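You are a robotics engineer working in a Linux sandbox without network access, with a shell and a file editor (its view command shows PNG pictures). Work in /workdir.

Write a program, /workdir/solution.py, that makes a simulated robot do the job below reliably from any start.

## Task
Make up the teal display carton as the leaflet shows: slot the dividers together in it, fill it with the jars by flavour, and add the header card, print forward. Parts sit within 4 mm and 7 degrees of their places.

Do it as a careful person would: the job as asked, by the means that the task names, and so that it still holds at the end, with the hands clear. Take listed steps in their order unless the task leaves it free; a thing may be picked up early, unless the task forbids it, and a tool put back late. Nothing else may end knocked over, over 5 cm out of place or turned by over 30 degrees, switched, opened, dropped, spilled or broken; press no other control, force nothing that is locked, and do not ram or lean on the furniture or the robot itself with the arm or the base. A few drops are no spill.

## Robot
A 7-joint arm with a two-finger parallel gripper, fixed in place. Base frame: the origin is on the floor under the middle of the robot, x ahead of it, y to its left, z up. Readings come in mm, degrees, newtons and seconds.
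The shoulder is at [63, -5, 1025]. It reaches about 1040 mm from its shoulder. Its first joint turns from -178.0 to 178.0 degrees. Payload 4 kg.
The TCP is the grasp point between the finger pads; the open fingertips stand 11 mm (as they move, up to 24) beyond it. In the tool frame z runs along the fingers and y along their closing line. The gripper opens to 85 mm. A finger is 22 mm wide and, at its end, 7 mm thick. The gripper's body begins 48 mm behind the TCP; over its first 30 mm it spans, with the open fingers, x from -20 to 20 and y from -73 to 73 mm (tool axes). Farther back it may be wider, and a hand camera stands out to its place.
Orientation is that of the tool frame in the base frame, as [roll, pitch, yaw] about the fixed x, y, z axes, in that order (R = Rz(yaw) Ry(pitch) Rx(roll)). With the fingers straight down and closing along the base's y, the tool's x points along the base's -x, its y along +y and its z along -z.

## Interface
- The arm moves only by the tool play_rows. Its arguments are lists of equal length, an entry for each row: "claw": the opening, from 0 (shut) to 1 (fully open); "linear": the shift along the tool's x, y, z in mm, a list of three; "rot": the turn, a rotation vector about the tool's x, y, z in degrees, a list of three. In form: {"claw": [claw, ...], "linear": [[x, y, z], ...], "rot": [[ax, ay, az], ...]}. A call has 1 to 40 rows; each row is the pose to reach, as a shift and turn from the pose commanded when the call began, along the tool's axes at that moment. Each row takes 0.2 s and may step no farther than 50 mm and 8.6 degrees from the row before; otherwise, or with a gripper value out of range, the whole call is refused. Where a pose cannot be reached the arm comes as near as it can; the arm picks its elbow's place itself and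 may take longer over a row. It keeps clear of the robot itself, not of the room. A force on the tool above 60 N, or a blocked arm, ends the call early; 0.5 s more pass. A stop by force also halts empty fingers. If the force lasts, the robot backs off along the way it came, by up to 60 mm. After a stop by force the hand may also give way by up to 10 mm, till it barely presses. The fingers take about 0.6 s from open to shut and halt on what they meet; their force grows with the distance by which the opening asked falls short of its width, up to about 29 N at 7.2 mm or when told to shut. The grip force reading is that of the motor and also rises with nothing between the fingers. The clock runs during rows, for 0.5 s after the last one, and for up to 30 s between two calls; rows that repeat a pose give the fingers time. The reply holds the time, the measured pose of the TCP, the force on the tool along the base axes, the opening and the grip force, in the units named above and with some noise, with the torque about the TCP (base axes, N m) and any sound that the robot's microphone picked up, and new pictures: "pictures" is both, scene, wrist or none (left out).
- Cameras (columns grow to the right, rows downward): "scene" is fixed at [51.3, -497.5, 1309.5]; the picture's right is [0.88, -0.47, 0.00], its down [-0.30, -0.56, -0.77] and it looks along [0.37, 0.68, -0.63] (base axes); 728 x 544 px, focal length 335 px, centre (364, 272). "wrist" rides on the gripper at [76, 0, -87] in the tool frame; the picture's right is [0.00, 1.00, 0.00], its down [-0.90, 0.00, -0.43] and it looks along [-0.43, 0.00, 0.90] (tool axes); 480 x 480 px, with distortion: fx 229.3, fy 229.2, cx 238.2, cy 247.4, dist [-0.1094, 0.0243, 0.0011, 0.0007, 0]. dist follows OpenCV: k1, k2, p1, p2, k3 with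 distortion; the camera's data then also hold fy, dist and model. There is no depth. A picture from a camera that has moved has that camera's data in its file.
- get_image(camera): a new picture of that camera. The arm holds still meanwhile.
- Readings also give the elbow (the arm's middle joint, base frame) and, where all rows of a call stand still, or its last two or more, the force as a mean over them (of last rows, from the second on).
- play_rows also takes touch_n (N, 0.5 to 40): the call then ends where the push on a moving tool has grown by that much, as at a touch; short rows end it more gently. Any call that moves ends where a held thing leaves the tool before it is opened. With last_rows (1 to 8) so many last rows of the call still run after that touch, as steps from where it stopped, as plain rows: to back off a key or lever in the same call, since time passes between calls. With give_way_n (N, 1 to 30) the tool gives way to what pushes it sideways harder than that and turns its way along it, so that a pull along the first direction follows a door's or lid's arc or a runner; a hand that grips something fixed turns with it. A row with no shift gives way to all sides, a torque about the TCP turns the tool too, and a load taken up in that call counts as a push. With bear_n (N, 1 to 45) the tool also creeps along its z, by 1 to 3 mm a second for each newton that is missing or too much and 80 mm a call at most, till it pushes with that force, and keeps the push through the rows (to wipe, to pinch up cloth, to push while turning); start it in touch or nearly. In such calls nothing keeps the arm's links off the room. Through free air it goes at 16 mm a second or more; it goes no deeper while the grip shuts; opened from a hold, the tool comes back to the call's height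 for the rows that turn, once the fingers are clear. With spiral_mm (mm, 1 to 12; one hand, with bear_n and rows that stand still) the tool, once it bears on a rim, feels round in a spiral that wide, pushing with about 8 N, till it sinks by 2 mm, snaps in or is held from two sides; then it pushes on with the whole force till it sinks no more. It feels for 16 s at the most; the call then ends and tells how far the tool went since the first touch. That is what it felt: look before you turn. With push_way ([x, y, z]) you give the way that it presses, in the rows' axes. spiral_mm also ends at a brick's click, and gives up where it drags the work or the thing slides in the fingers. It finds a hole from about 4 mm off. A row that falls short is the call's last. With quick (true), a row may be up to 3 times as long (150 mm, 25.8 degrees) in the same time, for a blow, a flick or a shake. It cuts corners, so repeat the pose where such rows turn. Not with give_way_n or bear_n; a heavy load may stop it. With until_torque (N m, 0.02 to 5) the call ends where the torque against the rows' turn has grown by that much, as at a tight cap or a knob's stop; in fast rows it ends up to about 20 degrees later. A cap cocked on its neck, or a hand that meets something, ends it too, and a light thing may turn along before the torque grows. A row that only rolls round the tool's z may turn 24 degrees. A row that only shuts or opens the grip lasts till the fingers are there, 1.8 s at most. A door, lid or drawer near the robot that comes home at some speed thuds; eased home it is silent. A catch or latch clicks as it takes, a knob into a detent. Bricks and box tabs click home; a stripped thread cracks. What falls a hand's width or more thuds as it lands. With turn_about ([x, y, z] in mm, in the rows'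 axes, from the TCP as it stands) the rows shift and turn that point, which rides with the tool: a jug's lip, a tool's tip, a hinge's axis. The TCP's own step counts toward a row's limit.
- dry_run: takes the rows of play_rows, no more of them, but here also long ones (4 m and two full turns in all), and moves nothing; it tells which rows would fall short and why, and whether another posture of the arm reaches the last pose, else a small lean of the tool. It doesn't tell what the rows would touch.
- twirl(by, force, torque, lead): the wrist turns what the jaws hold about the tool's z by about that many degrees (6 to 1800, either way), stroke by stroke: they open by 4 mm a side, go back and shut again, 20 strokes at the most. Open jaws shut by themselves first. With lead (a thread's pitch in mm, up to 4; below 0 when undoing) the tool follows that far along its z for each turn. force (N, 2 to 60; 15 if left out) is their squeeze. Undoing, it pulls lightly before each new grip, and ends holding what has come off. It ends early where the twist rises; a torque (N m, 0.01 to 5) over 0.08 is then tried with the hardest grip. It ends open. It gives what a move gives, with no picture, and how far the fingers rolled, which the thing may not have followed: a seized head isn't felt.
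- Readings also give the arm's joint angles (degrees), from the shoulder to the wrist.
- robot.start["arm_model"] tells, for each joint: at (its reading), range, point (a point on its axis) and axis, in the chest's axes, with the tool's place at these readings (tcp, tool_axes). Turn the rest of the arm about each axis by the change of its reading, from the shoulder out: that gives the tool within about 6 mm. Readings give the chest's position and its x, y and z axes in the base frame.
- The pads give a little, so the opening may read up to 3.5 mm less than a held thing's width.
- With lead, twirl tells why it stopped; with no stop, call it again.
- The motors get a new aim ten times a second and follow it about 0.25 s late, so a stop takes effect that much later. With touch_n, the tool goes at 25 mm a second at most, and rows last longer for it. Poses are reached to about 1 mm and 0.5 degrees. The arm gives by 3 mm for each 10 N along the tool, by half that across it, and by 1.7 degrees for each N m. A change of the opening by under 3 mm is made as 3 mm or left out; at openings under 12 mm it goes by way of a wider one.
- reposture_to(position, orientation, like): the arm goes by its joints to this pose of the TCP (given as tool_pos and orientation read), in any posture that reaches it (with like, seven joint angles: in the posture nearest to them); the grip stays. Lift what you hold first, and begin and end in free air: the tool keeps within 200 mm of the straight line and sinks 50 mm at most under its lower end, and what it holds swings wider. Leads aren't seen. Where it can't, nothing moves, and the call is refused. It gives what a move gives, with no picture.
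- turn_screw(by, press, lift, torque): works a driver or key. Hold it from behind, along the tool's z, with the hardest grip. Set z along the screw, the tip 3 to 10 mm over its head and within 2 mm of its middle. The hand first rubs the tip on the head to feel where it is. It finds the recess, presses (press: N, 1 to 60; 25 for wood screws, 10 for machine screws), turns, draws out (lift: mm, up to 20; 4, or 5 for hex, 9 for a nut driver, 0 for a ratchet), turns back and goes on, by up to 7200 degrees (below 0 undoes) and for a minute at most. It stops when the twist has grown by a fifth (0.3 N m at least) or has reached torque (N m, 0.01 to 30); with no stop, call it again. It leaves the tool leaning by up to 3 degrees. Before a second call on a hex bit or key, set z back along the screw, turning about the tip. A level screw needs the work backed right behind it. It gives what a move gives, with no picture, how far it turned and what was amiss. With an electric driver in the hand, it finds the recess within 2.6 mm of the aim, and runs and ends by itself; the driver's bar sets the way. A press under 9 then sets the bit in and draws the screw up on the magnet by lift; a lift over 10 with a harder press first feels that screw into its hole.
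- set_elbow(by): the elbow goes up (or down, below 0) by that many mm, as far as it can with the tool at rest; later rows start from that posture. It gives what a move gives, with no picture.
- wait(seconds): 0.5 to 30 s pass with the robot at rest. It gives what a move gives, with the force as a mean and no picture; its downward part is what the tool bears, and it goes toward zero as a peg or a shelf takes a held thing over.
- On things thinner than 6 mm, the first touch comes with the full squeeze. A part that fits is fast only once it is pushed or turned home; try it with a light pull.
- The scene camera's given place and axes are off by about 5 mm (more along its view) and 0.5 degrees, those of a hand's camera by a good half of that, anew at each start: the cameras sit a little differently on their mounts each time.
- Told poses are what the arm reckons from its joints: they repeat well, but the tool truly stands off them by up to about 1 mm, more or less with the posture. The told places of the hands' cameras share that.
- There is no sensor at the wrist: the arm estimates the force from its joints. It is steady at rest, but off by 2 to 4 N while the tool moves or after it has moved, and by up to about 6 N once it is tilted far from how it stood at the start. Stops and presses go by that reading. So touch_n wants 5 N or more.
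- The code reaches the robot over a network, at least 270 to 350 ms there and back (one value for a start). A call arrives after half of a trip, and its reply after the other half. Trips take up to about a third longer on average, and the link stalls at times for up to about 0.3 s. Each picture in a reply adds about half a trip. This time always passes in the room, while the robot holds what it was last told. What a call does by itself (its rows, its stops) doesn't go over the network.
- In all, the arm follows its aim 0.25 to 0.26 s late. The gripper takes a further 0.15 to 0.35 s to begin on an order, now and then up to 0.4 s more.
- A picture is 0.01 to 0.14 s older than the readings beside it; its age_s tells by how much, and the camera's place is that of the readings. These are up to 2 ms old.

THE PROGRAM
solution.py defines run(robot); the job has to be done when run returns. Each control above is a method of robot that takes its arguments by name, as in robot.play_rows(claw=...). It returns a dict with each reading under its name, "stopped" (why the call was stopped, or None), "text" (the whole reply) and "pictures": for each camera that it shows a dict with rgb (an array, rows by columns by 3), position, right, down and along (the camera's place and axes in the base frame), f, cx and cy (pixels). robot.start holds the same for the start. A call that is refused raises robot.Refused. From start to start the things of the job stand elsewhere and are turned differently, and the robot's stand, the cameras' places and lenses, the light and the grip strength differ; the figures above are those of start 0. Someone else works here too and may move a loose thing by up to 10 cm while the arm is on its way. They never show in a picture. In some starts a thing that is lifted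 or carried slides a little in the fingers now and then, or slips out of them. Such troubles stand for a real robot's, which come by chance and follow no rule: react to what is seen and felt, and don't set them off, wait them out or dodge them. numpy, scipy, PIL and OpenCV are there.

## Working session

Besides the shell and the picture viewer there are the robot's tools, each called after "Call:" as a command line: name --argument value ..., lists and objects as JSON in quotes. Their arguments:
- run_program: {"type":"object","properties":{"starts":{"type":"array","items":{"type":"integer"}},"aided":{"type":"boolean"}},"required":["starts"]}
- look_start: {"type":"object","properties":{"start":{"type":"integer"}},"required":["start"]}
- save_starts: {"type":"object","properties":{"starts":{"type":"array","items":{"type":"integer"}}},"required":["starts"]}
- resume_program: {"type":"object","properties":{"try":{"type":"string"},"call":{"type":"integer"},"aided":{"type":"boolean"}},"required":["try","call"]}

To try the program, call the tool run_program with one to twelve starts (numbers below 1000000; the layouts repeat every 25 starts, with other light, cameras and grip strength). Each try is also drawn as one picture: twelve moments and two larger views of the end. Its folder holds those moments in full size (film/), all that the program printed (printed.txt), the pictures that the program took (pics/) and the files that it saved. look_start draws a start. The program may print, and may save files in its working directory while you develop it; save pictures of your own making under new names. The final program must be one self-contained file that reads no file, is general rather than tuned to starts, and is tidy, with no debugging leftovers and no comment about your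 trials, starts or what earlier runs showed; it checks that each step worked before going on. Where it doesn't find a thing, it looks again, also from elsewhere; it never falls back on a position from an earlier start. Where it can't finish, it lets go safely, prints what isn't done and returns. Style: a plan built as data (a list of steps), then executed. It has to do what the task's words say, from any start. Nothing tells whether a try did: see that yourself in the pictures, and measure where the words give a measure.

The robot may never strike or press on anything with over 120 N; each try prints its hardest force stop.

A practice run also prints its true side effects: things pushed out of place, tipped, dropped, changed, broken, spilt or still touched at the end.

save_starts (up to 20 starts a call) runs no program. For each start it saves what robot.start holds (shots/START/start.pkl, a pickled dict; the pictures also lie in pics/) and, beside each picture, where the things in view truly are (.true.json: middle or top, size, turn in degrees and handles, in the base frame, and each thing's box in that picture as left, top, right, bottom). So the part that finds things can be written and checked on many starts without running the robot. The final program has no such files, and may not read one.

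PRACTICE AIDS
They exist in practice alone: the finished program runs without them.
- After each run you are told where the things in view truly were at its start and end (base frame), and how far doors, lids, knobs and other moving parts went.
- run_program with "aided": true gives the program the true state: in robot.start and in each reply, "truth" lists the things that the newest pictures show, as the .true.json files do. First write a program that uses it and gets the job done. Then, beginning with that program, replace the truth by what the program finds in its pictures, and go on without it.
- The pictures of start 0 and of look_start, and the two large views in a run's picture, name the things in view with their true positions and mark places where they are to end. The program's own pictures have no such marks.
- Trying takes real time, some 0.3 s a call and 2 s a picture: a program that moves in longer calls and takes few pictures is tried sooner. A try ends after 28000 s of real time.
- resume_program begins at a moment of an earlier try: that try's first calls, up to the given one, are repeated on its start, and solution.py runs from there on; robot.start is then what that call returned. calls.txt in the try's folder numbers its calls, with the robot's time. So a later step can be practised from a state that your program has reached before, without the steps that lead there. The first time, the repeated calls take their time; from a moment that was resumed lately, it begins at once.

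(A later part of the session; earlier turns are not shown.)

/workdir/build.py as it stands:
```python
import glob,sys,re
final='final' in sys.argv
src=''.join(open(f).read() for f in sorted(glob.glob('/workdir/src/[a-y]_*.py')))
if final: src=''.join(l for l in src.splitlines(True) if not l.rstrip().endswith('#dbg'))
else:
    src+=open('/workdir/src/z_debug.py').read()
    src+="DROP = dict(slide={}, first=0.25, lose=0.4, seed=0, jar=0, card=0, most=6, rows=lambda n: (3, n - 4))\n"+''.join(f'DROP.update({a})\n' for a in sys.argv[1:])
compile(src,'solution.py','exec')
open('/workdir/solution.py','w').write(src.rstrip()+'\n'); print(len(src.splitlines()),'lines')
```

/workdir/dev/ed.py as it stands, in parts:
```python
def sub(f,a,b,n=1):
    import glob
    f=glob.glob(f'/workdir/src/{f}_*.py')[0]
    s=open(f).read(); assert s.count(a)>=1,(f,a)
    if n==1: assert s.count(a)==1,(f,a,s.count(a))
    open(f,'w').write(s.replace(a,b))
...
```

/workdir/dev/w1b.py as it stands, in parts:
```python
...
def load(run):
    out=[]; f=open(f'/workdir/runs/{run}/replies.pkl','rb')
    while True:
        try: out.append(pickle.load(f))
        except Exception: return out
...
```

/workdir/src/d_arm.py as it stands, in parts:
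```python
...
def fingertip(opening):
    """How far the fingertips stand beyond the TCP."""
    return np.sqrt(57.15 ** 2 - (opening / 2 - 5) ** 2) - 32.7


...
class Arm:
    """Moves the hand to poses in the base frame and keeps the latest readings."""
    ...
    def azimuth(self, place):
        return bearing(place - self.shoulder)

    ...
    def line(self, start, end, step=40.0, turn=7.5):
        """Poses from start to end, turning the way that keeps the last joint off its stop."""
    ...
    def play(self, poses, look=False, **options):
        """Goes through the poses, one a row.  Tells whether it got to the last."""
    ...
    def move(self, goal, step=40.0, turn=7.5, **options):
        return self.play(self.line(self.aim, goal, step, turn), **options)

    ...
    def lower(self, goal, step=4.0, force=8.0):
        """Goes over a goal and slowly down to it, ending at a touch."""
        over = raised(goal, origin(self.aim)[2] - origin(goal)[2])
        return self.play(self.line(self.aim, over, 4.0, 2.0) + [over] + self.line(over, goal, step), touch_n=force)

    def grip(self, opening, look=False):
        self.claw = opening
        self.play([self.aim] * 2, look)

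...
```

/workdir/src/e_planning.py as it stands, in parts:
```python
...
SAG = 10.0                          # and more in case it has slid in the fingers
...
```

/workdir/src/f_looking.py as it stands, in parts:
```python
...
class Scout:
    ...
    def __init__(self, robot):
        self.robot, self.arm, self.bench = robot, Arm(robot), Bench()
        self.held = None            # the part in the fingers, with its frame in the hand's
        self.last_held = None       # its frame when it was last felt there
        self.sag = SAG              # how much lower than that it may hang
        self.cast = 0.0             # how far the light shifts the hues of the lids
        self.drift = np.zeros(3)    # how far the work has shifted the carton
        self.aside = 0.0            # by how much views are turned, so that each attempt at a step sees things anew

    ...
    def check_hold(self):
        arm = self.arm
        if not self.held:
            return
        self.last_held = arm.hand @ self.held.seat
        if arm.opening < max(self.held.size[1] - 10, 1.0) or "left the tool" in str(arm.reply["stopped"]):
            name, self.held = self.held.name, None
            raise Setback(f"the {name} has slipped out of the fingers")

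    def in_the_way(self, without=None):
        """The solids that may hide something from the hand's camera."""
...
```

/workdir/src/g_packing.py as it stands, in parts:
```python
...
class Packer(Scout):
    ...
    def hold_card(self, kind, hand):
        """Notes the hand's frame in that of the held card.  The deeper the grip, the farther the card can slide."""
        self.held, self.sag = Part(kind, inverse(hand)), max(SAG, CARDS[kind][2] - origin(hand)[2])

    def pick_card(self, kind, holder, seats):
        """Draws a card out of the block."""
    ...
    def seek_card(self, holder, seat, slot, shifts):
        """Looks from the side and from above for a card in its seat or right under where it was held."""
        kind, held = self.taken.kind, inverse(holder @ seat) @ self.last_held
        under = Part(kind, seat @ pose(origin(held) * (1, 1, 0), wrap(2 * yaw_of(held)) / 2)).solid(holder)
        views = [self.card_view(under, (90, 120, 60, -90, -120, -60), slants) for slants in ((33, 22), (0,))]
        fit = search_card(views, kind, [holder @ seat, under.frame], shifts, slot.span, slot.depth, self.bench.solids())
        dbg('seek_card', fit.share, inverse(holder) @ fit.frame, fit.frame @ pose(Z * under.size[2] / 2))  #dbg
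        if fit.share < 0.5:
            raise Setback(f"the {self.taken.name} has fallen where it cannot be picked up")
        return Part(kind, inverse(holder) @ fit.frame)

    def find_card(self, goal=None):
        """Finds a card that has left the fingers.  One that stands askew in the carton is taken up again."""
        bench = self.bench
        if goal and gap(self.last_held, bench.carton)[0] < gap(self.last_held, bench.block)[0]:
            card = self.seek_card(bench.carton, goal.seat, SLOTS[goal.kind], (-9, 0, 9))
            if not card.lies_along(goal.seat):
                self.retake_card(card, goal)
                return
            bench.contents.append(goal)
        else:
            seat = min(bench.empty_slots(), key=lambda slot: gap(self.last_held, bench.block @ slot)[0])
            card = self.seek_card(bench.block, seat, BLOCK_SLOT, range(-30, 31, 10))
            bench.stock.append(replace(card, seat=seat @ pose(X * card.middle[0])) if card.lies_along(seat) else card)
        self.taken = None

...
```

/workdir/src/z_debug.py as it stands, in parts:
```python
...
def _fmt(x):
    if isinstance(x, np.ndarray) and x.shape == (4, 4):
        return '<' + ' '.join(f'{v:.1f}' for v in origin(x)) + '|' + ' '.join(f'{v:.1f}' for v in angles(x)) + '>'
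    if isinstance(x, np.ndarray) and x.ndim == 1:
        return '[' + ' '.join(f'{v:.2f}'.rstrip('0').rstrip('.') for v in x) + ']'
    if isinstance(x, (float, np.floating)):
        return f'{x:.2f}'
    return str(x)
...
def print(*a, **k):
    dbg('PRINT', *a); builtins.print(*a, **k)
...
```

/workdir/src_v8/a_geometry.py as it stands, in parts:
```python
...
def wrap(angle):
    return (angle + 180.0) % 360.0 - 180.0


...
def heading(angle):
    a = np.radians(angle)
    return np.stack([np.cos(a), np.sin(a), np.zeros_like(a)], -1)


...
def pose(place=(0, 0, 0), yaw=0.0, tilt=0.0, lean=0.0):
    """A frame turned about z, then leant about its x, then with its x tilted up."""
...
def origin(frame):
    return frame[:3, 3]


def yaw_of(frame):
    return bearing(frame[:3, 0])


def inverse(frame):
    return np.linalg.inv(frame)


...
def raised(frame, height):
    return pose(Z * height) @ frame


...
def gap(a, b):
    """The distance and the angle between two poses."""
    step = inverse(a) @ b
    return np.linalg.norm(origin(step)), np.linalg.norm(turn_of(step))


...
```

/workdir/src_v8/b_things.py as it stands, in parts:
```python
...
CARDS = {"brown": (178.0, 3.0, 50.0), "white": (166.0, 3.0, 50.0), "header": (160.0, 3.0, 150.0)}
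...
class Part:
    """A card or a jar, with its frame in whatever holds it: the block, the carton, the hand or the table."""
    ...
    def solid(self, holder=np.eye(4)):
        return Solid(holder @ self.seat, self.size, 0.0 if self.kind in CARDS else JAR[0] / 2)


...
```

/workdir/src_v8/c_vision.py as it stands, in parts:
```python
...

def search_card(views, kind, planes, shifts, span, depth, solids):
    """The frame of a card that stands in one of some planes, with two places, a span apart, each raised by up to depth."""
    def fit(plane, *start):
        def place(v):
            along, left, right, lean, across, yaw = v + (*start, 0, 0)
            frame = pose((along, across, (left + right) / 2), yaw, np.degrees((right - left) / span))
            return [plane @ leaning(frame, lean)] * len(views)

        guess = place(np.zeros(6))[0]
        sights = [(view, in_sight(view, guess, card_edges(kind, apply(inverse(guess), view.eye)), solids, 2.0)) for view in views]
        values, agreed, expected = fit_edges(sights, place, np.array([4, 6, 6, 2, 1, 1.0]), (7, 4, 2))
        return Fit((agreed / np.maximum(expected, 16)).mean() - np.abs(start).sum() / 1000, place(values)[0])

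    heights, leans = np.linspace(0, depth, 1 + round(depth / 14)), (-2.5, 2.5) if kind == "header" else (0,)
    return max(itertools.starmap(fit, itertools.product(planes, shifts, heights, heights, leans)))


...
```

```bash
cd /workdir; grep -n -E "PRINT|seek_card|=====" runs/045_start717/log.txt | head -30; cat dev/cl.py | head -30
```

```text
17:===== find the carton
38:===== find the cards and the jars
50:===== slot in the back brown divider
143:===== slot in the front brown divider
163:PRINT Could not slot in the front brown divider: the brown card has slipped out of the fingers
182:seek_card 0.90 <-12.8 -32.4 32.3|-0.6 -17.8 -1.4> <569.0 -6.4 795.5|-124.1 -17.8 -1.4>
209:PRINT Could not slot in the front brown divider: the brown card has slipped out of the fingers
228:seek_card 0.24 <-29.5 -42.1 28.3|-27.1 -19.0 0.2> <566.3 15.8 791.3|-150.6 -19.0 0.2>
229:PRINT Could not slot in the front brown divider: the brown card has fallen where it cannot be picked up
248:seek_card 0.15 <-2.0 -32.4 29.9|0.9 -8.0 -0.4> <565.4 -11.0 794.0|-122.6 -8.0 -0.4>
249:PRINT Could not slot in the front brown divider: the brown card has fallen where it cannot be picked up
268:seek_card 0.16 <-10.2 -32.1 11.0|0.3 -4.2 -1.4> <571.2 -3.9 775.3|-123.2 -4.2 -1.4>
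269:PRINT Could not slot in the front brown divider: the brown card has fallen where it cannot be picked up
288:seek_card 0.18 <7.1 -32.3 22.3|0.9 5.4 -0.6> <563.0 -14.6 786.6|-122.6 5.4 -0.6>
289:PRINT Could not slot in the front brown divider: the brown card has fallen where it cannot be picked up
308:seek_card 0.16 <-1.2 -32.5 25.9|0.7 -4.5 -0.5> <566.1 -10.6 790.2|-122.8 -4.5 -0.5>
309:PRINT Could not slot in the front brown divider: the brown card has fallen where it cannot be picked up
328:seek_card 0.18 <-5.7 -32.3 30.8|0.3 -9.3 -1.7> <567.1 -9.7 794.9|-123.1 -9.3 -1.7>
329:PRINT Could not slot in the front brown divider: the brown card has fallen where it cannot be picked up
348:seek_card 0.13 <-8.0 -32.0 3.5|0.3 -0.7 -1.3> <570.8 -4.1 767.9|-123.3 -0.7 -1.3>
349:PRINT Could not slot in the front brown divider: the brown card has fallen where it cannot be picked up
352:PRINT Not done: slot in the front brown divider; bring the header within reach; slot in the left white divider; set the header aside to make room for the hand; slot in the right white divider; put the orange jar in the back row; put the lemon jar in the back row; put the guava jar in the back row; put the orange jar in the middle row; put the lemon jar in the middle row; put the guava jar in the middle row; put the orange jar in the front row; put the lemon jar in the front row; put the guava jar in the front row; check the jars; bring the header's slot within reach; add the header card, print forward; put the carton back; check the display
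import sys,re
# condensed log: cl.py run pattern nlines [kinds]
L=open(f'/workdir/runs/{sys.argv[1]}/log.txt').read().splitlines(); kinds=sys.argv[4].split(',') if len(sys.argv)>4 else ['brown','white','header','carton']
i=next(k for k,l in enumerate(L) if re.search(sys.argv[2],l)); out=[]
for l in L[i:]:
    s=l.strip()
    if s.startswith('TRUE'):
        k=[k for k in kinds if k in s]
        if k and out:
            v=[round(float(x)) for x in re.findall(r'-?\d[\d.]*',s)]
            if v[2] not in (771,769,821) or v[4:]>[3]: out[-1]+=f' |{k[0][0]} '+' '.join(map(str,v))
    elif s.startswith('#'):
        m=re.match(r'(#\d+) (\w+) (\d+) (\w*) ?t\d+ \[(.*?)\] F \[(.*?)\] op ([\d.]+) q \[.*?\] ?(.*)',s)
        if m: out.append(f"{m[1]} {m[3]}{m[4]} "+' '.join(f'{float(x):.0f}' for x in m[5].split())+' F '+' '.join(f'{float(x):.0f}' for x in m[6].split())+f' o{float(m[7]):.1f} '+m[8].replace('stopped in row ','stop')[:22].split(': the force')[0])
    elif not s.startswith(('miss','fit_carton','note_jars','sight_carton')): out.append(s[:110].replace('PRINT Could not ','!'))
print('\n'.join(out[:int(sys.argv[3])]))
```

```bash
cd /workdir; python3 dev/cl.py 045_start717 "front brown" 60 brown | cut -c1-170
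```

```text
===== slot in the front brown divider
#34 16P 642 206 878 F -0 -4 1 o14.8 
sight_block <759.9 130.2 739.4|-143.9 -0.0 0.0> moved <0.1 -0.1 0.0|0.1 -0.0 0.0> [0.87 1 1 0.87] [0.03 0 0.09
grip brown <1.5 -0.0 46.9|180.0 7.0 0.0>
#35 15P 734 163 832 F -1 -1 1 o14.8 
sight_block <759.9 130.0 739.4|-144.0 -0.0 0.0> moved <0.1 0.2 0.0|-0.1 -0.0 0.0> [0.88 1 1 0.93] [-0.03 0.09 
#36 13T 735 162 792 F 1 -0 3 o14.8 
#37 2 735 162 792 F 0 -0 2 o3.2 
grasp brown card 3.20
#38 5 735 163 824 F 1 -1 -1 o2.9  |b 736 164 804 -144 0
#39 19P 564 -12 886 F 1 -1 1 o0.0 stop16: the held thing |b 571 -7 795 -125 18
!slot in the front brown divider: the brown card has slipped out of the fingers
#40 7 565 -12 1070 F 1 -0 1 o0.0 
#41 0 460 -9 1091 F 1 -1 0 o0.0 
#42 9P 420 -55 1090 F 1 -2 0 o0.0 
note_carton <592.8 -28.3 739.4|-123.5 -0.0 0.0> 0.88
#43 9P 398 132 1089 F 1 -3 1 o0.0 
#44 11P 373 -65 1089 F 0 1 0 o0.0 
note_block <761.4 132.7 739.4|-144.3 -0.0 0.0> 0 0.93 0.93
#45 11P 496 65 877 F 0 -4 0 o14.8 
#46 9P 511 7 908 F -1 -0 1 o14.8 
seek_card 0.90 <-12.8 -32.4 32.3|-0.6 -17.8 -1.4> <569.0 -6.4 795.5|-124.1 -17.8 -1.4>
#47 12 565 -13 896 F -1 0 1 o14.8 
#48 23T 566 -12 816 F 0 -1 1 o14.8 
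#49 2 566 -12 817 F 0 -0 1 o2.9  |b 570 -6 795 -124 18
grasp brown card 2.90
#50 8 566 -12 889 F 0 0 -1 o2.9  |b 570 -6 867 -124 18
#51 17P 579 41 872 F 0 0 1 o2.9  |b 579 41 849 -168 1
HELD brown <578.8 40.8 850.1|-168.4 -0.0 0.2>
#52 31T 579 41 842 F -0 -0 3 o2.9 stop24 |b 580 41 819 -168 0
squared 1.42
#53 3P 578 41 851 F 0 -1 -0 o2.9  |b 579 41 828 -168 0
fit_card -0.28 0.23 [30] [30]
#54 15P 573 19 903 F -0 2 1 o0.0 stop6: the held thing  |b 578 40 819 -167 0
!slot in the front brown divider: the brown card has slipped out of the fingers
#55 6 574 20 1070 F -0 -0 0 o0.0 
#56 0 459 16 1090 F 1 0 0 o0.0 
#57 9P 422 33 1089 F 0 -4 1 o0.0 
note_carton <592.4 -28.2 739.4|-123.5 -0.0 0.0> 0.67
#58 9P 356 210 1090 F 1 -3 1 o0.0 
#59 11P 380 13 1089 F 0 1 0 o0.0 
note_block <760.9 132.6 739.4|-144.3 -0.0 0.0> 0 0.97 0.97
#60 15P 564 138 856 F -0 -2 1 o14.8 
#61 11P 541 67 908 F -0 1 -1 o14.8 
seek_card 0.24 <-29.5 -42.1 28.3|-27.1 -19.0 0.2> <566.3 15.8 791.3|-150.6 -19.0 0.2>
!slot in the front brown divider: the brown card has fallen where it cannot be picked up
#62 6 541 67 1070 F -1 -0 -0 o14.8 
#63 0 456 56 1090 F 1 -0 0 o14.8 
#64 9P 418 -61 1090 F 0 -3 1 o0.0 
note_carton <593.2 -27.5 739.4|-123.5 -0.0 0.0> 0.76
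#65 9P 400 127 1090 F 2 -3 1 o0.0 
#66 11P 372 -70 1089 F 1 1 1 o0.0 
note_block <761.6 133.0 739.4|-144.3 -0.0 0.0> 0 0.93 0.92
#67 11P 496 87 877 F -1 -4 2 o14.8 
#68 7P 530 59 908 F 0 -2 1 o14.8 
seek_card 0.15 <-2.0 -32.4 29.9|0.9 -8.0 -0.4> <565.4 -11.0 794.0|-122.6 -8.0 -0.4>
!slot in the front brown divider: the brown card has fallen where it cannot be picked up
#69 6 530 58 1070 F 0 -2 1 o14.8 
#70 0 457 49 1091 F 1 -0 -0 o14.8 
#71 9P 424 -9 1089 F 1 -2 0 o0.0 
```

```bash
cd /workdir; cat > dev/tally.py <<'E'
import glob,re,os
n=0;rows=[]
for d in sorted(glob.glob('/workdir/runs/*')):
    p=d+'/printed.txt'
    if not os.path.exists(p): continue
    log=open(d+'/log.txt').read() if os.path.exists(d+'/log.txt') else ''
    t=open(p).read()
    if 'INJECT' in log or int(os.path.basename(d)[:3])<12 or not ('made up' in t or 'Not done' in t): continue
    n+=1
    s=re.findall(r'the (\w+) (card|jar) has slipped',t)
    ok='made up' in t
    if any(k=='card' for _,k in s) or not ok:
        rows.append(os.path.basename(d)+' '+','.join(a for a,k in s)+(' OK' if ok else ' FAIL '+re.findall(r'Could not .*?: (.*)',t)[-1][:60]))
print(n);print('\n'.join(rows))
E
python3 dev/tally.py; grep -n "squared" runs/045_start703/log.txt runs/045_start704/log.txt | awk '{print $1,$2}' | tr '\n' ' ' | sed 's#runs/##g; s#/log.txt##g'
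```

```text
137
017_start17 lemon FAIL some jars are not in sight
017_start18 guava,orange FAIL some jars are not in sight
017_start21  FAIL the brown card is not where it was
017_start24  FAIL the brown card is not where it was
018_start101 brown,brown FAIL the brown card sits askew in the fingers
019_start107  FAIL the place for the brown card is out of reach
019_start109 brown OK
019_start121  FAIL the brown card sits askew in the fingers
019_start124  FAIL the place for the brown card is out of reach
032_start401  FAIL the cards are not in sight
032_start404 lemon,guava,guava,guava,guava FAIL the header card has fallen where it cannot be picked up
033_start401  FAIL the brown card is not where it was
033_start404 orange,orange FAIL not seen in its place: guava jar
033_start516  FAIL some jars are not in sight
036_start404 brown FAIL the white card has fallen where it cannot be picked up
036_start614 brown,lemon,guava OK
037_start18  FAIL the brown card did not go in
037_start202 brown FAIL the place for the white card is out of reach
037_start318  FAIL the white card sits askew in the fingers
037_start404 brown OK
037_start5 brown FAIL the brown card has fallen where it cannot be picked up
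037_start614 header OK
037_start620 header OK
042_start207  FAIL the white card is out of reach
042_start318 brown FAIL the brown card has fallen where it cannot be picked up
042_start620  FAIL the brown card has fallen where it cannot be picked up
043_start703 header FAIL the header card has fallen where it cannot be picked up
043_start704 orange,guava,header FAIL the header card has fallen where it cannot be picked up
045_start710 brown OK
045_start713 brown FAIL the brown card has fallen where it cannot be picked up
045_start717 brown,brown FAIL the brown card has fallen where it cannot be picked up
045_start718 brown,lemon OK
045_start703:86:squared -0.00 045_start703:180:squared -0.00 045_start703:261:squared -0.00 045_start703:289:squared -0.90 045_start703:390:squared -0.11 045_start703:460:squared -0.06 045_start703:545:squared -0.11 045_start703:601:squared -0.20 045_start703:629:squared -0.20 045_start703:1119:squared -0.30 045_start704:82:squared -0.60 045_start704:179:squared -0.30 045_start704:276:squared -0.11 045_start704:346:squared 3.38 045_start704:353:squared 3.88 045_start704:436:squared -0.31 045_start704:834:squared -0.51 
```

```bash
cd /workdir; cat dev/exp.sh dev/exp_tail.py; cat src/a_geometry.py; ls dev
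```

```text
cd /workdir && python3 build.py >/dev/null && cat dev/exp_tail.py >> solution.py

def run(robot):
    arm = Arm(robot); arm.claw = 62.0
    def state(tag):
        t = arm.reply.get('truth') or []
        c = [x for x in t if 'brown' in x['name'] and x['centre'][2] != 771]
        builtins.print(tag, _fmt(arm.hand), 'F', _fmt(np.array(arm.reply['wrist_force'])), 'op', arm.opening, arm.reply['gripper_force'], [(x['centre'], x['size'], x['yaw'], x.get('tilt')) for x in c], (arm.reply['stopped'] or '')[:60], arm.reply.get('sound'))
    card = pose((742, 47, 763.5), 39)
    hand = card @ pose((-66, 0, 0), 0, 0) @ pose(Z * 8)
    arm.move(raised(hand, 90), step=10, look=True); state('over')
    arm.lower(hand); state('down')
    for w in (56, 52.3, 49.3):
        arm.grip(w, look=True); state(w)
    arm.move(raised(arm.aim, 60), step=10, look=True); state('up')
    arm.move(raised(arm.aim, 100), step=10, look=True); state('up')
    arm.move(pose(origin(arm.aim), 39, 40), step=10, look=True); state('turned')
    arm.move(raised(hand, 60), step=10, look=True); state('back')
    arm.lower(hand); arm.grip(62.0); arm.move(raised(arm.aim, 100), step=10, look=True); state('end')
"""Makes up the drink mix display: dividers, jars by flavour, header card.

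Lengths are in mm and angles in degrees.  A pose is a 4 x 4 matrix.  The frame of
a thing has its origin in the middle of its foot, x to its right, y to its back.
"""
import itertools
from contextlib import suppress
from copy import copy
from dataclasses import dataclass, field, replace

import cv2
import numpy as np
from scipy.ndimage import gaussian_filter1d, maximum_filter
from scipy.optimize import least_squares, linear_sum_assignment
from scipy.spatial.transform import Rotation


# ----------------------------------------------------------------- geometry

X, Y, Z = np.eye(3)


def wrap(angle):
    return (angle + 180.0) % 360.0 - 180.0


def unit(v):
    return v / np.maximum(np.linalg.norm(v, axis=-1, keepdims=True), 1e-9)


def heading(angle):
    a = np.radians(angle)
    return np.stack([np.cos(a), np.sin(a), np.zeros_like(a)], -1)


def bearing(v):
    return float(np.degrees(np.arctan2(v[1], v[0])))


def pose(place=(0, 0, 0), yaw=0.0, tilt=0.0, lean=0.0):
    """A frame turned about z, then leant about its x, then with its x tilted up."""
    (ca, ct, cl), (sa, st, sl) = (f(np.radians([yaw, tilt, lean])) for f in (np.cos, np.sin))
    frame = np.eye(4)
    frame[:3, :3] = (np.array([[ca, -sa, 0], [sa, ca, 0], [0, 0, 1]])
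                     @ np.array([[1, 0, 0], [0, cl, -sl], [0, sl, cl]])
                     @ np.array([[ct, 0, -st], [0, 1, 0], [st, 0, ct]]))
    frame[:3, 3] = place
    return frame


def angles(frame):
    """The yaw, tilt and lean of a frame."""
    yaw, lean, dip = Rotation.from_matrix(frame[:3, :3]).as_euler("ZXY", degrees=True)
    return np.array([yaw, -dip, lean])


def origin(frame):
    return frame[:3, 3]


def yaw_of(frame):
    return bearing(frame[:3, 0])


def inverse(frame):
    return np.linalg.inv(frame)


def apply(frame, points):
    return np.asarray(points, float) @ frame[:3, :3].T + origin(frame)


def raised(frame, height):
    return pose(Z * height) @ frame


def turn_of(frame):
    return Rotation.from_matrix(frame[:3, :3]).as_rotvec(degrees=True)


def twist(shift, turn):
    frame = pose(shift)
    frame[:3, :3] = Rotation.from_rotvec(turn, degrees=True).as_matrix()
    return frame


def gap(a, b):
    """The distance and the angle between two poses."""
    step = inverse(a) @ b
    return np.linalg.norm(origin(step)), np.linalg.norm(turn_of(step))


@dataclass(eq=False)
class Solid:
    """A box standing on its frame's origin, with its upright edges rounded."""
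    frame: np.ndarray
    size: tuple
    rounding: float = 0.0

    def distance(self, points):
        half = np.array(self.size) / 2
        local = np.abs((points - origin(self.frame)) @ self.frame[:3, :3] - Z * half[2]) - half
        x, y, z = local[..., 0] + self.rounding, local[..., 1] + self.rounding, local[..., 2]
        side = np.hypot(np.maximum(x, 0), np.maximum(y, 0)) + np.minimum(np.maximum(x, y), 0) - self.rounding
        return np.hypot(np.maximum(side, 0), np.maximum(z, 0)) + np.minimum(np.maximum(side, z), 0)


def room_at(points, solids):
    """The distance from each point to the nearest solid."""
    return np.min([solid.distance(points) for solid in solids], 0)


def clearance(points, solids, ample=30.0):
    """The least distance between points and solids, as far as it is less than ample."""
    least = ample
    for solid in solids:
        low = points[points[:, 2] < origin(solid.frame)[2] + solid.size[2] + ample]
        least = solid.distance(low).min(initial=least)
    return least


a.txt
b.txt
base.py
cal.py
cap.py
cl.py
e1.py
e2.py
e3.py
e4.py
ed.py
exp.sh
exp1.py
exp2.py
exp3.py
exp4.py
exp5.py
exp6.py
exp7.py
exp8.py
exp9.py
exp_tail.py
g1.py
g2.py
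h1.py
h2.py
h3.py
h4.py
hues.py
k1.py
layouts.png
leafs.py
lib.py
log.sh
m.png
m2.png
mont.py
ov0.png
ov1.png
ov2.png
ov3.png
ov4.png
overview.py
p1.py
p2.py
p3.py
p4.py
plot.py
pv.py
rec.py
rel.py
rel.sh
replay.py
sets
sets.py
sets2
solution_ok1.py
strays.pkl
sum.sh
t1.py
t2.py
t3.out
t3.py
t4.py
t5.py
t6.py
t7.py
t8.py
t9.py
tally.py
u1.py
u2.py
u3.py
u4.py
u5.py
u6.py
v.py
w1.py
w1b.py
w2.py
w3.py
x1.py
y1.py
y2.py
y3.py
y4.py
y5.py
y6.py
y7.py
y8.py
z1.py
z2.py
z3.py
z4.py
z5.py
z6.py
z7.py
z8.py
z9.py
```

View /workdir/runs/045_start713/film.png

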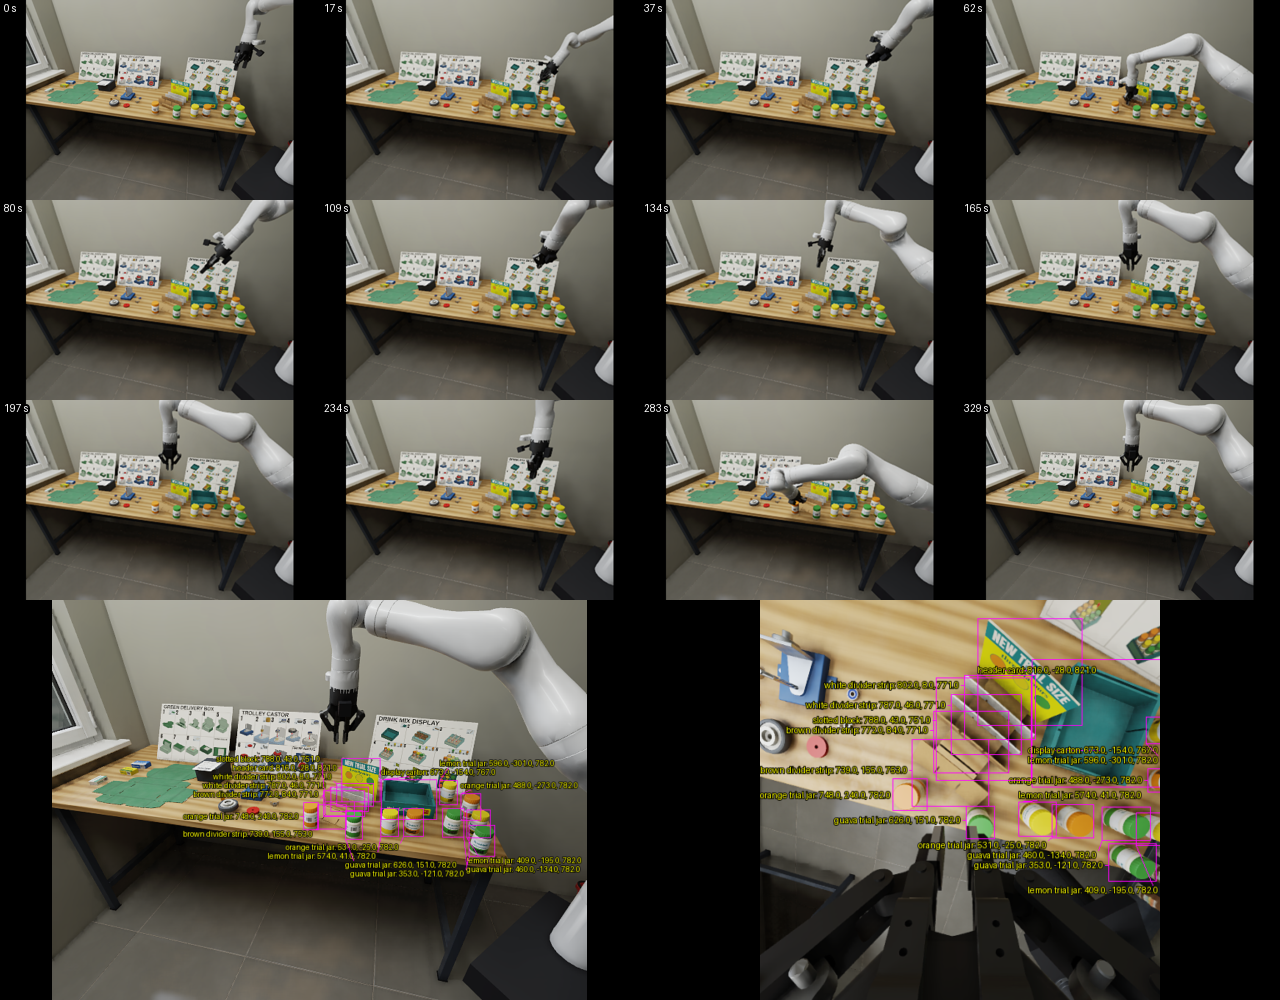

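```bash
cd /workdir/dev; cat ed.py; cp -r ../src ../src_v9; cat > a1.py <<'E'
from ed import *
sub('f','''        self.last_held = None       # its frame when it was last felt there
''','''        self.last_held = None       # its frame when it was last felt there
        self.missed_at = None       # and the frame that it should have had when it was missed
''')
sub('f','''        self.last_held = arm.hand @ self.held.seat
        if arm.opening''','''        self.missed_at = arm.hand @ self.held.seat
        if arm.opening''')
sub('f','''has slipped out of the fingers")
''','''has slipped out of the fingers")
        self.last_held = self.missed_at
''')
sub('g','''        kind, held = self.taken.kind, inverse(holder @ seat) @ self.last_held
        under = Part(kind, seat @ pose(origin(held) * (1, 1, 0), wrap(2 * yaw_of(held)) / 2)).solid(holder)
''','''        kind, planes = self.taken.kind, [holder @ seat]
        for held in (inverse(planes[0]) @ frame for frame in (self.last_held, self.missed_at)):
            planes.append(planes[0] @ pose(origin(held) * (1, 1, 0), wrap(2 * yaw_of(held)) / 2))
        under = Part(kind, planes[-1]).solid()
''')
sub('g','[holder @ seat, under.frame], shifts','planes, shifts')
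sub('g','''        if goal and gap(self.last_held, bench.carton)[0] < gap(self.last_held, bench.block)[0]:''','''        if goal and gap(self.missed_at, bench.carton)[0] < gap(self.missed_at, bench.block)[0]:''')
sub('g','''gap(self.last_held, bench.block @ slot)''','''gap(self.missed_at, bench.block @ slot)''')
sub('g','''max(SAG, CARDS[kind][2] - origin(hand)[2])
''','''max(SAG, CARDS[kind][2] - origin(hand)[2])
        self.check_hold()
''')
E
python3 a1.py; cd ..; python3 build.py final
```

```text
def sub(f,a,b,n=1):
    import glob
    f=glob.glob(f'/workdir/src/{f}_*.py')[0]
    s=open(f).read(); assert s.count(a)>=1,(f,a)
    if n==1: assert s.count(a)==1,(f,a,s.count(a))
    open(f,'w').write(s.replace(a,b))
def between(f,a,b,new):
    import glob
    f=glob.glob(f'/workdir/src/{f}_*.py')[0]
    s=open(f).read(); i=s.index(a); j=s.index(b,i+1) if b else len(s)
    open(f,'w').write(s[:i]+new+s[j:])
1965 lines
```

```bash
cd /workdir; for s in 711 714 715 716 719 720; do echo $s; grep -m1 "calibrated" runs/045_start$s/log.txt | cut -c1-110; grep -m1 note_block runs/045_start$s/log.txt| cut -c1-60;  done; python3 dev/cl.py 045_start717 "back brown" 14 brown | cut -c1-150; grep -m1 note_jars runs/045_start717/log.txt; python3 - <<'E'
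import pickle
f=open('/workdir/runs/045_start717/replies.pkl','rb'); n,kw,r=pickle.load(f)
print([x for x in r['truth'] if 'brown' in x['name'] or 'table' in x['name']])
E
```

```text
711
calibrated [-1.06 0.09 3.93] [0.13 0.16 -0.05] <609.1 -184.4 738.9|-137.8 -0.0 0.0> 0.69 [0.72 0.86 0.95 0.93 
note_block <784.1 -63.9 738.9|-144.3 -0.0 0.0> 0 0.66 0.15 0
714
calibrated [-0.64 2.23 2.94] [-0.1 0.08 -0.01] <617.9 -182.9 740.2|-46.8 -0.0 0.0> 0.70 [0.79 0.92 0.96 0.93 0
note_block <790.2 -32.5 740.2|-150.0 -0.0 0.0> 0 0.80
715
calibrated [0.54 -0.16 -2.34] [-0.46 0.09 0] <563.3 -170.5 739.2|-123.7 -0.0 0.0> 0.69 [0.8 0.92 0.95 0.95 0.8
note_block <730.0 30.0 739.2|-130.2 -0.0 0.0> 0 0.71
716
calibrated [1.3 0.39 1.61] [0.16 0.08 0.14] <616.7 -199.3 740.1|-135.0 -0.0 0.0> 0.72 [0.84 0.93 0.96 0.95 0.9
note_block <771.7 27.3 740.1|-167.4 -0.0 0.0> 0 0.82 0.48
719
calibrated [1.84 -0.63 -1.07] [0.24 -0.03 0.01] <622.9 -269.1 739.5|-136.3 -0.0 0.0> 0.66 [0.69 0.9 0.93 0.9 0
note_block <773.4 -113.9 739.5|-135.1 -0.0 0.0> 0 0.84
720
calibrated [1.97 -1.59 -4.95] [0 0.21 -0.17] <623.0 -149.2 739.6|-149.9 -0.0 0.0> 0.71 [0.88 0.89 1 0.91 0.89 
note_block <793.6 29.0 739.6|-154.9 -0.0 0.0> 0 0.62
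===== slot in the back brown divider
#15 14P 621 241 879 F -0 -3 1 o14.8 
sight_block <760.1 130.3 739.4|-144.0 -0.0 0.0> moved <2.1 1.1 0.0|0.4 -0.0 0.0> [0.87 0.87 1 1 1] [-0.01 -0.0
grip brown <0.0 0.0 47.0|180.0 -0.0 0.0>
#16 15P 712 196 833 F 0 0 1 o14.8 
sight_block <760.0 130.2 739.4|-144.0 -0.0 0.0> moved <0.1 0.0 0.0|-0.0 -0.0 0.0> [0.84 0.89 1 1 1] [-0.07 0 0
#17 13T 712 196 792 F -0 0 2 o14.8 
#18 2 712 196 792 F -1 1 2 o2.9 
grasp brown card 2.90
#19 5 712 196 825 F 0 0 -1 o2.9  |b 713 196 804 -144 0
#20 20P 616 -36 872 F -1 -0 2 o2.9  |b 617 -36 851 -124 0
HELD brown <616.2 -36.1 850.0|-123.7 -0.1 -0.1>
#21 24T 620 -39 840 F -0 -2 3 o2.9 stop24 |b 620 -39 819 -124 0
squared -0.20
note_jars 10 o [488.  98.] 0.90 39+0 l [418. -76.] 0.90 55+0 o [ 468. -130.] 0.88 41+0 l [520. 178.] 0.87 55+0 g [316. -52.] 0.87 118+0 g [430.  44.] 0.86 119+0 g [614. 206.] 0.80 111+0 l [ 488. -226.] 0.79 56+0 o [700. 342.] 0.47 39+0
[{'name': 'brown divider strip', 'centre': [712.0, 197.0, 771.0], 'size': [178.0, 3.0, 50.0], 'yaw': -144.0, 'tilt': 0, 'foot_top_z': [746.0, 796.0]}, {'name': 'brown divider strip', 'centre': [736.0, 164.0, 771.0], 'size': [178.0, 3.0, 50.0], 'yaw': -144.0, 'tilt': 0, 'foot_top_z': [746.0, 796.0]}]
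```

```bash
cd /workdir; cat > dev/exp_tail.py <<'E'

def run(robot):
    arm = Arm(robot); arm.claw = 0.0
    def state(tag):
        arm.play([arm.aim], look=True)
        t = arm.reply.get('truth') or []
        c = [x for x in t if 'brown' in x['name'] and x['centre'][2] != 771]
        builtins.print(tag, _fmt(arm.hand), 'F', _fmt(np.array(arm.reply['wrist_force'])), 'op', arm.opening, arm.reply['gripper_force'], [(x['centre'], x['yaw'], x.get('tilt'), {k: v for k, v in x.items() if k not in ('name', 'centre', 'size', 'yaw', 'tilt', 'foot_top_z')}) for x in c], arm.reply.get('sound') or '')
    carton = pose((594, -27, 739.4), -123.6)
    out = heading(arm.azimuth(origin(carton)))
    rest = min((carton @ pose(yaw=yaw) @ pose((0, -95, 54)) for yaw in range(45, 360, 90)), key=lambda f: f[:3, 1] @ out)
    hold = pose(Z * 47)
    arm.move(raised(arm.aim, 90), step=20)
    arm.move(raised(rest @ hold, 70), step=20)
    arm.move(raised(rest @ pose(lean=-45) @ hold, 3), step=10); state('leant')
    def scoop(lean, w=34): return rest @ pose(lean=-lean) @ pose((0, 1.5, 50), lean=lean - 45) @ pose((0, -w / 2, fingertip(w) - 20))
    arm.grip(34.0); state('opened')
    arm.play(arm.line(arm.aim, scoop(60), 5) + [scoop(a) for a in range(65, 91, 5)])
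    arm.move(pose(rest[:3, 1] * 25) @ arm.aim, step=5)
    arm.move(raised(arm.aim, 70), step=10)
    flat = rest @ pose((0, 25, 1.5))
    arm.claw = 62.0
    arm.move(raised(flat, 100), step=10); state('flat')
E
sh dev/exp.sh
```

```text
(no output)
```

Call:
resume_program --try "045_start717" --call 19 --aided true

```text
start 717: the program ran to its end; ended at 95 s after 12 calls; force stops 0; side effects: none; picture: runs/049_start717/film.png
truly, at the start (base frame, mm): display carton middle [596.0, -23.0, 767.0], turned -124.0 degrees; brown divider strip middle [712.0, 197.0, 771.0], turned -144.0 degrees; white divider strip middle [760.0, 130.0, 771.0], turned -144.0 degrees; brown divider strip middle [736.0, 164.0, 771.0], turned -144.0 degrees; white divider strip middle [784.0, 97.0, 771.0], turned -144.0 degrees; header card middle [807.0, 65.0, 821.0], turned -144.0 degrees; orange trial jar middle [701.0, 339.0, 782.0], turned 130.0 degrees; orange trial jar middle [488.0, 97.0, 782.0], turned -46.0 degrees; orange trial jar middle [467.0, -132.0, 782.0], turned -44.0 degrees; lemon trial jar middle [520.0, 175.0, 782.0], turned 163.0 degrees; lemon trial jar middle [417.0, -78.0, 782.0], turned -65.0 degrees; lemon trial jar middle [488.0, -227.0, 782.0], turned -78.0 degrees; guava trial jar middle [616.0, 205.0, 782.0], turned -54.0 degrees; guava trial jar middle [430.0, 43.0, 782.0], turned -61.0 degrees; guava trial jar middle [314.0, -52.0, 782.0], turned 153.0 degrees
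truly, at the end (base frame, mm): display carton middle [596.0, -23.0, 767.0], turned -124.0 degrees; brown divider strip middle [665.0, -12.0, 795.0], turned -78.0 degrees; white divider strip middle [760.0, 130.0, 771.0], turned -144.0 degrees; brown divider strip middle [736.0, 163.0, 771.0], turned -144.0 degrees; white divider strip middle [784.0, 97.0, 771.0], turned -144.0 degrees; header card middle [807.0, 66.0, 821.0], turned -144.0 degrees; orange trial jar middle [701.0, 339.0, 782.0], turned 130.0 degrees; orange trial jar middle [488.0, 97.0, 782.0], turned -46.0 degrees; orange trial jar middle [467.0, -132.0, 782.0], turned -44.0 degrees; lemon trial jar middle [520.0, 175.0, 782.0], turned 163.0 degrees; lemon trial jar middle [417.0, -78.0, 782.0], turned -65.0 degrees; lemon trial jar middle [488.0, -227.0, 782.0], turned -78.0 degrees; guava trial jar middle [616.0, 205.0, 782.0], turned -54.0 degrees; guava trial jar middle [430.0, 43.0, 782.0], turned -61.0 degrees; guava trial jar middle [314.0, -52.0, 782.0], turned 153.0 degrees; slotted block middle [762.0, 128.0, 751.0], turned -144.0 degrees
leant <655.2 -14.8 829.6|101.9 -0.3 -44.7> F [-0.1 -4.2 1.4] op 2.9 30.5 [([671.0, -11.0, 815.0], -78.0, 45, {})] 
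opened <655.1 -14.8 829.6|101.9 -0.3 -44.7> F [0.1 -4.2 1.6] op 34.1 0.0 [([667.0, -12.0, 807.0], -78.0, 62, {})] 
flat <662.8 -13.1 895.2|101.5 -0.0 0.0> F [-0.3 -1.3 1] op 62.0 0.1 [([665.0, -12.0, 795.0], -78.0, 90, {})]
```

```bash
cd /workdir; tail -2 runs/049_start717/calls.txt | cut -c1-100; python3 - <<'E'
s=open('dev/exp_tail.py').read()
head=s[:s.index("    arm.move(raised(arm.aim, 90)")]
open('dev/exp_head.py','w').write(head+'''    def scoop(lean, w=34): return rest @ pose(lean=-lean) @ pose((0, 1.5, 50), lean=lean - 45) @ pose((0, -w / 2, fingertip(w) - 20))
    flat = rest @ pose((0, 25, 1.5))
''')
E
cat dev/exp_head.py - > dev/exp_tail.py <<'E'
    arm.claw = 62.0
    arm.lower(raised(flat, 17)); state('down')
    for w in (55.5, 52.2, 49.0):
        arm.grip(w); state(w)
    arm.move(raised(arm.aim, 40), step=10); state('up')
    arm.lower(raised(flat, 17.5)); arm.grip(60.0); arm.move(raised(arm.aim, 50), step=10); state('laid')
    arm.claw = 34.0
    pre = pose(rest[:3, 1] * 22) @ scoop(90)
    arm.move(raised(pre, 50), step=10); arm.lower(pre)
    arm.play(arm.line(arm.aim, scoop(90), 4) + [scoop(a) for a in range(85, 44, -5)]); state('rolled')
    arm.grip(0.0); state('shut')
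    arm.move(raised(rest @ hold, 20), step=10); state('straight')
    builtins.print(_fmt(raised(rest @ pose(Z * 25), 20)))
E
sh dev/exp.sh
```

```text
30 93.5 s play_rows
31 95.0 s play_rows
```

Call:
resume_program --try "049_start717" --call 31 --aided true

```text
start 717: the program ran to its end; ended at 144 s after 23 calls; force stops 0; side effects: dm long0 is still touched; picture: runs/050_start717/film.png
truly, at the start (base frame, mm): display carton middle [596.0, -23.0, 767.0], turned -124.0 degrees; brown divider strip middle [712.0, 197.0, 771.0], turned -144.0 degrees; white divider strip middle [760.0, 130.0, 771.0], turned -144.0 degrees; brown divider strip middle [736.0, 164.0, 771.0], turned -144.0 degrees; white divider strip middle [784.0, 97.0, 771.0], turned -144.0 degrees; header card middle [807.0, 65.0, 821.0], turned -144.0 degrees; orange trial jar middle [701.0, 339.0, 782.0], turned 130.0 degrees; orange trial jar middle [488.0, 97.0, 782.0], turned -46.0 degrees; orange trial jar middle [467.0, -132.0, 782.0], turned -44.0 degrees; lemon trial jar middle [520.0, 175.0, 782.0], turned 163.0 degrees; lemon trial jar middle [417.0, -78.0, 782.0], turned -65.0 degrees; lemon trial jar middle [488.0, -227.0, 782.0], turned -78.0 degrees; guava trial jar middle [616.0, 205.0, 782.0], turned -54.0 degrees; guava trial jar middle [430.0, 43.0, 782.0], turned -61.0 degrees; guava trial jar middle [314.0, -52.0, 782.0], turned 153.0 degrees
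truly, at the end (base frame, mm): display carton middle [595.0, -23.0, 767.0], turned -124.0 degrees; brown divider strip middle [687.0, -8.0, 827.0], turned -79.0 degrees; white divider strip middle [760.0, 130.0, 771.0], turned -144.0 degrees; brown divider strip middle [736.0, 163.0, 771.0], turned -144.0 degrees; white divider strip middle [784.0, 97.0, 771.0], turned -144.0 degrees; header card middle [807.0, 66.0, 821.0], turned -144.0 degrees; orange trial jar middle [701.0, 339.0, 782.0], turned 130.0 degrees; orange trial jar middle [488.0, 97.0, 782.0], turned -46.0 degrees; orange trial jar middle [467.0, -132.0, 782.0], turned -44.0 degrees; lemon trial jar middle [520.0, 175.0, 782.0], turned 163.0 degrees; lemon trial jar middle [417.0, -78.0, 782.0], turned -65.0 degrees; lemon trial jar middle [488.0, -227.0, 782.0], turned -78.0 degrees; guava trial jar middle [616.0, 205.0, 782.0], turned -54.0 degrees; guava trial jar middle [430.0, 43.0, 782.0], turned -61.0 degrees; guava trial jar middle [314.0, -52.0, 782.0], turned 153.0 degrees; slotted block middle [762.0, 128.0, 751.0], turned -144.0 degrees
down <662.4 -13.3 812.0|101.5 -0.0 0.0> F [0.3 -0.4 1.4] op 62.0 0.0 [([665.0, -12.0, 795.0], -78.0, 90, {})] 
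55.5 <662.5 -13.2 812.5|101.5 -0.1 -0.2> F [0.5 -1.3 2.8] op 56.0 0.4 [([665.0, -12.0, 795.0], -78.0, 90, {})] 
52.2 <662.9 -12.8 813.1|101.5 -0.1 -0.5> F [0.4 -0.9 2.8] op 52.4 0.3 [([664.0, -13.0, 795.0], -79.0, 90, {})] 
49.0 <663.9 -12.8 813.5|101.6 -0.1 -0.3> F [0.4 -1 4.5] op 50.1 1.8 [([664.0, -13.0, 795.0], -78.0, 90, {})] 
up <662.9 -12.7 851.3|101.5 -0.0 0.0> F [-0.8 -1.4 -1.1] op 50.1 1.7 [([663.0, -13.0, 833.0], -78.0, 90, {})] 
laid <662.5 -13.0 864.2|101.0 -0.0 0.0> F [-0.9 -0.5 -0.4] op 60.1 0.0 [([663.0, -13.0, 795.0], -79.0, 90, {})] 
rolled <660.5 -13.9 842.2|101.3 0.1 -45.1> F [0.1 -3.8 0.5] op 34.1 0.0 [([674.0, -11.0, 811.0], -78.0, 51, {})] 
shut <660.6 -13.9 842.2|101.3 0.1 -45.1> F [0.1 -4 0.5] op 2.9 30.4 [([684.0, -8.0, 819.0], -79.0, 45, {})] 
straight <686.8 -8.4 860.2|101.5 -0.2 0.0> F [-0.7 -1.2 1] op 2.9 30.9 [([687.0, -8.0, 827.0], -79.0, 0, {})] 
<687.1 -8.2 838.4|101.4 -0.0 0.0>
```

```bash
cd /workdir; cat dev/exp_head.py - > dev/exp_tail.py <<'E'
    arm.claw = 62.0
    arm.lower(raised(flat, 21))
    for w in (55.5, 49.0, 45.8, 42.5, 0):
        arm.grip(w); state(w)
    arm.grip(60.0); arm.move(raised(arm.aim, 50), step=10); state('laid')
E
sh dev/exp.sh
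```

```text
(no output)
```

Call:
resume_program --try "049_start717" --call 31 --aided true

```text
start 717: the program ran to its end; ended at 122 s after 15 calls; force stops 0; side effects: none; picture: runs/051_start717/film.png
truly, at the start (base frame, mm): display carton middle [596.0, -23.0, 767.0], turned -124.0 degrees; brown divider strip middle [712.0, 197.0, 771.0], turned -144.0 degrees; white divider strip middle [760.0, 130.0, 771.0], turned -144.0 degrees; brown divider strip middle [736.0, 164.0, 771.0], turned -144.0 degrees; white divider strip middle [784.0, 97.0, 771.0], turned -144.0 degrees; header card middle [807.0, 65.0, 821.0], turned -144.0 degrees; orange trial jar middle [701.0, 339.0, 782.0], turned 130.0 degrees; orange trial jar middle [488.0, 97.0, 782.0], turned -46.0 degrees; orange trial jar middle [467.0, -132.0, 782.0], turned -44.0 degrees; lemon trial jar middle [520.0, 175.0, 782.0], turned 163.0 degrees; lemon trial jar middle [417.0, -78.0, 782.0], turned -65.0 degrees; lemon trial jar middle [488.0, -227.0, 782.0], turned -78.0 degrees; guava trial jar middle [616.0, 205.0, 782.0], turned -54.0 degrees; guava trial jar middle [430.0, 43.0, 782.0], turned -61.0 degrees; guava trial jar middle [314.0, -52.0, 782.0], turned 153.0 degrees
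truly, at the end (base frame, mm): display carton middle [596.0, -23.0, 767.0], turned -124.0 degrees; brown divider strip middle [663.0, -13.0, 795.0], turned -78.0 degrees; white divider strip middle [760.0, 130.0, 771.0], turned -144.0 degrees; brown divider strip middle [736.0, 163.0, 771.0], turned -144.0 degrees; white divider strip middle [784.0, 97.0, 771.0], turned -144.0 degrees; header card middle [807.0, 66.0, 821.0], turned -144.0 degrees; orange trial jar middle [701.0, 339.0, 782.0], turned 130.0 degrees; orange trial jar middle [488.0, 97.0, 782.0], turned -46.0 degrees; orange trial jar middle [467.0, -132.0, 782.0], turned -44.0 degrees; lemon trial jar middle [520.0, 175.0, 782.0], turned 163.0 degrees; lemon trial jar middle [417.0, -78.0, 782.0], turned -65.0 degrees; lemon trial jar middle [488.0, -227.0, 782.0], turned -78.0 degrees; guava trial jar middle [616.0, 205.0, 782.0], turned -54.0 degrees; guava trial jar middle [430.0, 43.0, 782.0], turned -61.0 degrees; guava trial jar middle [314.0, -52.0, 782.0], turned 153.0 degrees; slotted block middle [762.0, 128.0, 751.0], turned -144.0 degrees
55.5 <662.7 -13.3 815.7|101.5 -0.0 0.0> F [-0.5 -0.1 1.9] op 56.0 0.1 [([665.0, -12.0, 795.0], -78.0, 90, {})] 
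49.0 <662.7 -13.3 815.7|101.5 -0.0 0.0> F [-0.4 -0.2 1.9] op 50.4 2.5 [([663.0, -13.0, 796.0], -78.0, 90, {})] 
45.8 <662.6 -13.2 815.6|101.5 -0.0 0.0> F [-0.6 -0.3 2.1] op 50.4 15.0 [([663.0, -13.0, 796.0], -78.0, 90, {})] 
42.5 <662.5 -13.2 815.7|101.5 -0.0 0.0> F [-0.3 -0.3 2] op 50.1 34.1 [([663.0, -13.0, 796.0], -78.0, 90, {})] 
0 <662.6 -13.2 815.7|101.5 -0.0 0.0> F [-0.3 -0.2 2.2] op 50.1 34.3 [([663.0, -13.0, 796.0], -78.0, 90, {})] 
laid <662.8 -13.2 865.1|101.5 -0.0 0.0> F [0.3 -0.4 -1.4] op 60.5 0.1 [([663.0, -13.0, 795.0], -78.0, 90, {})]
```

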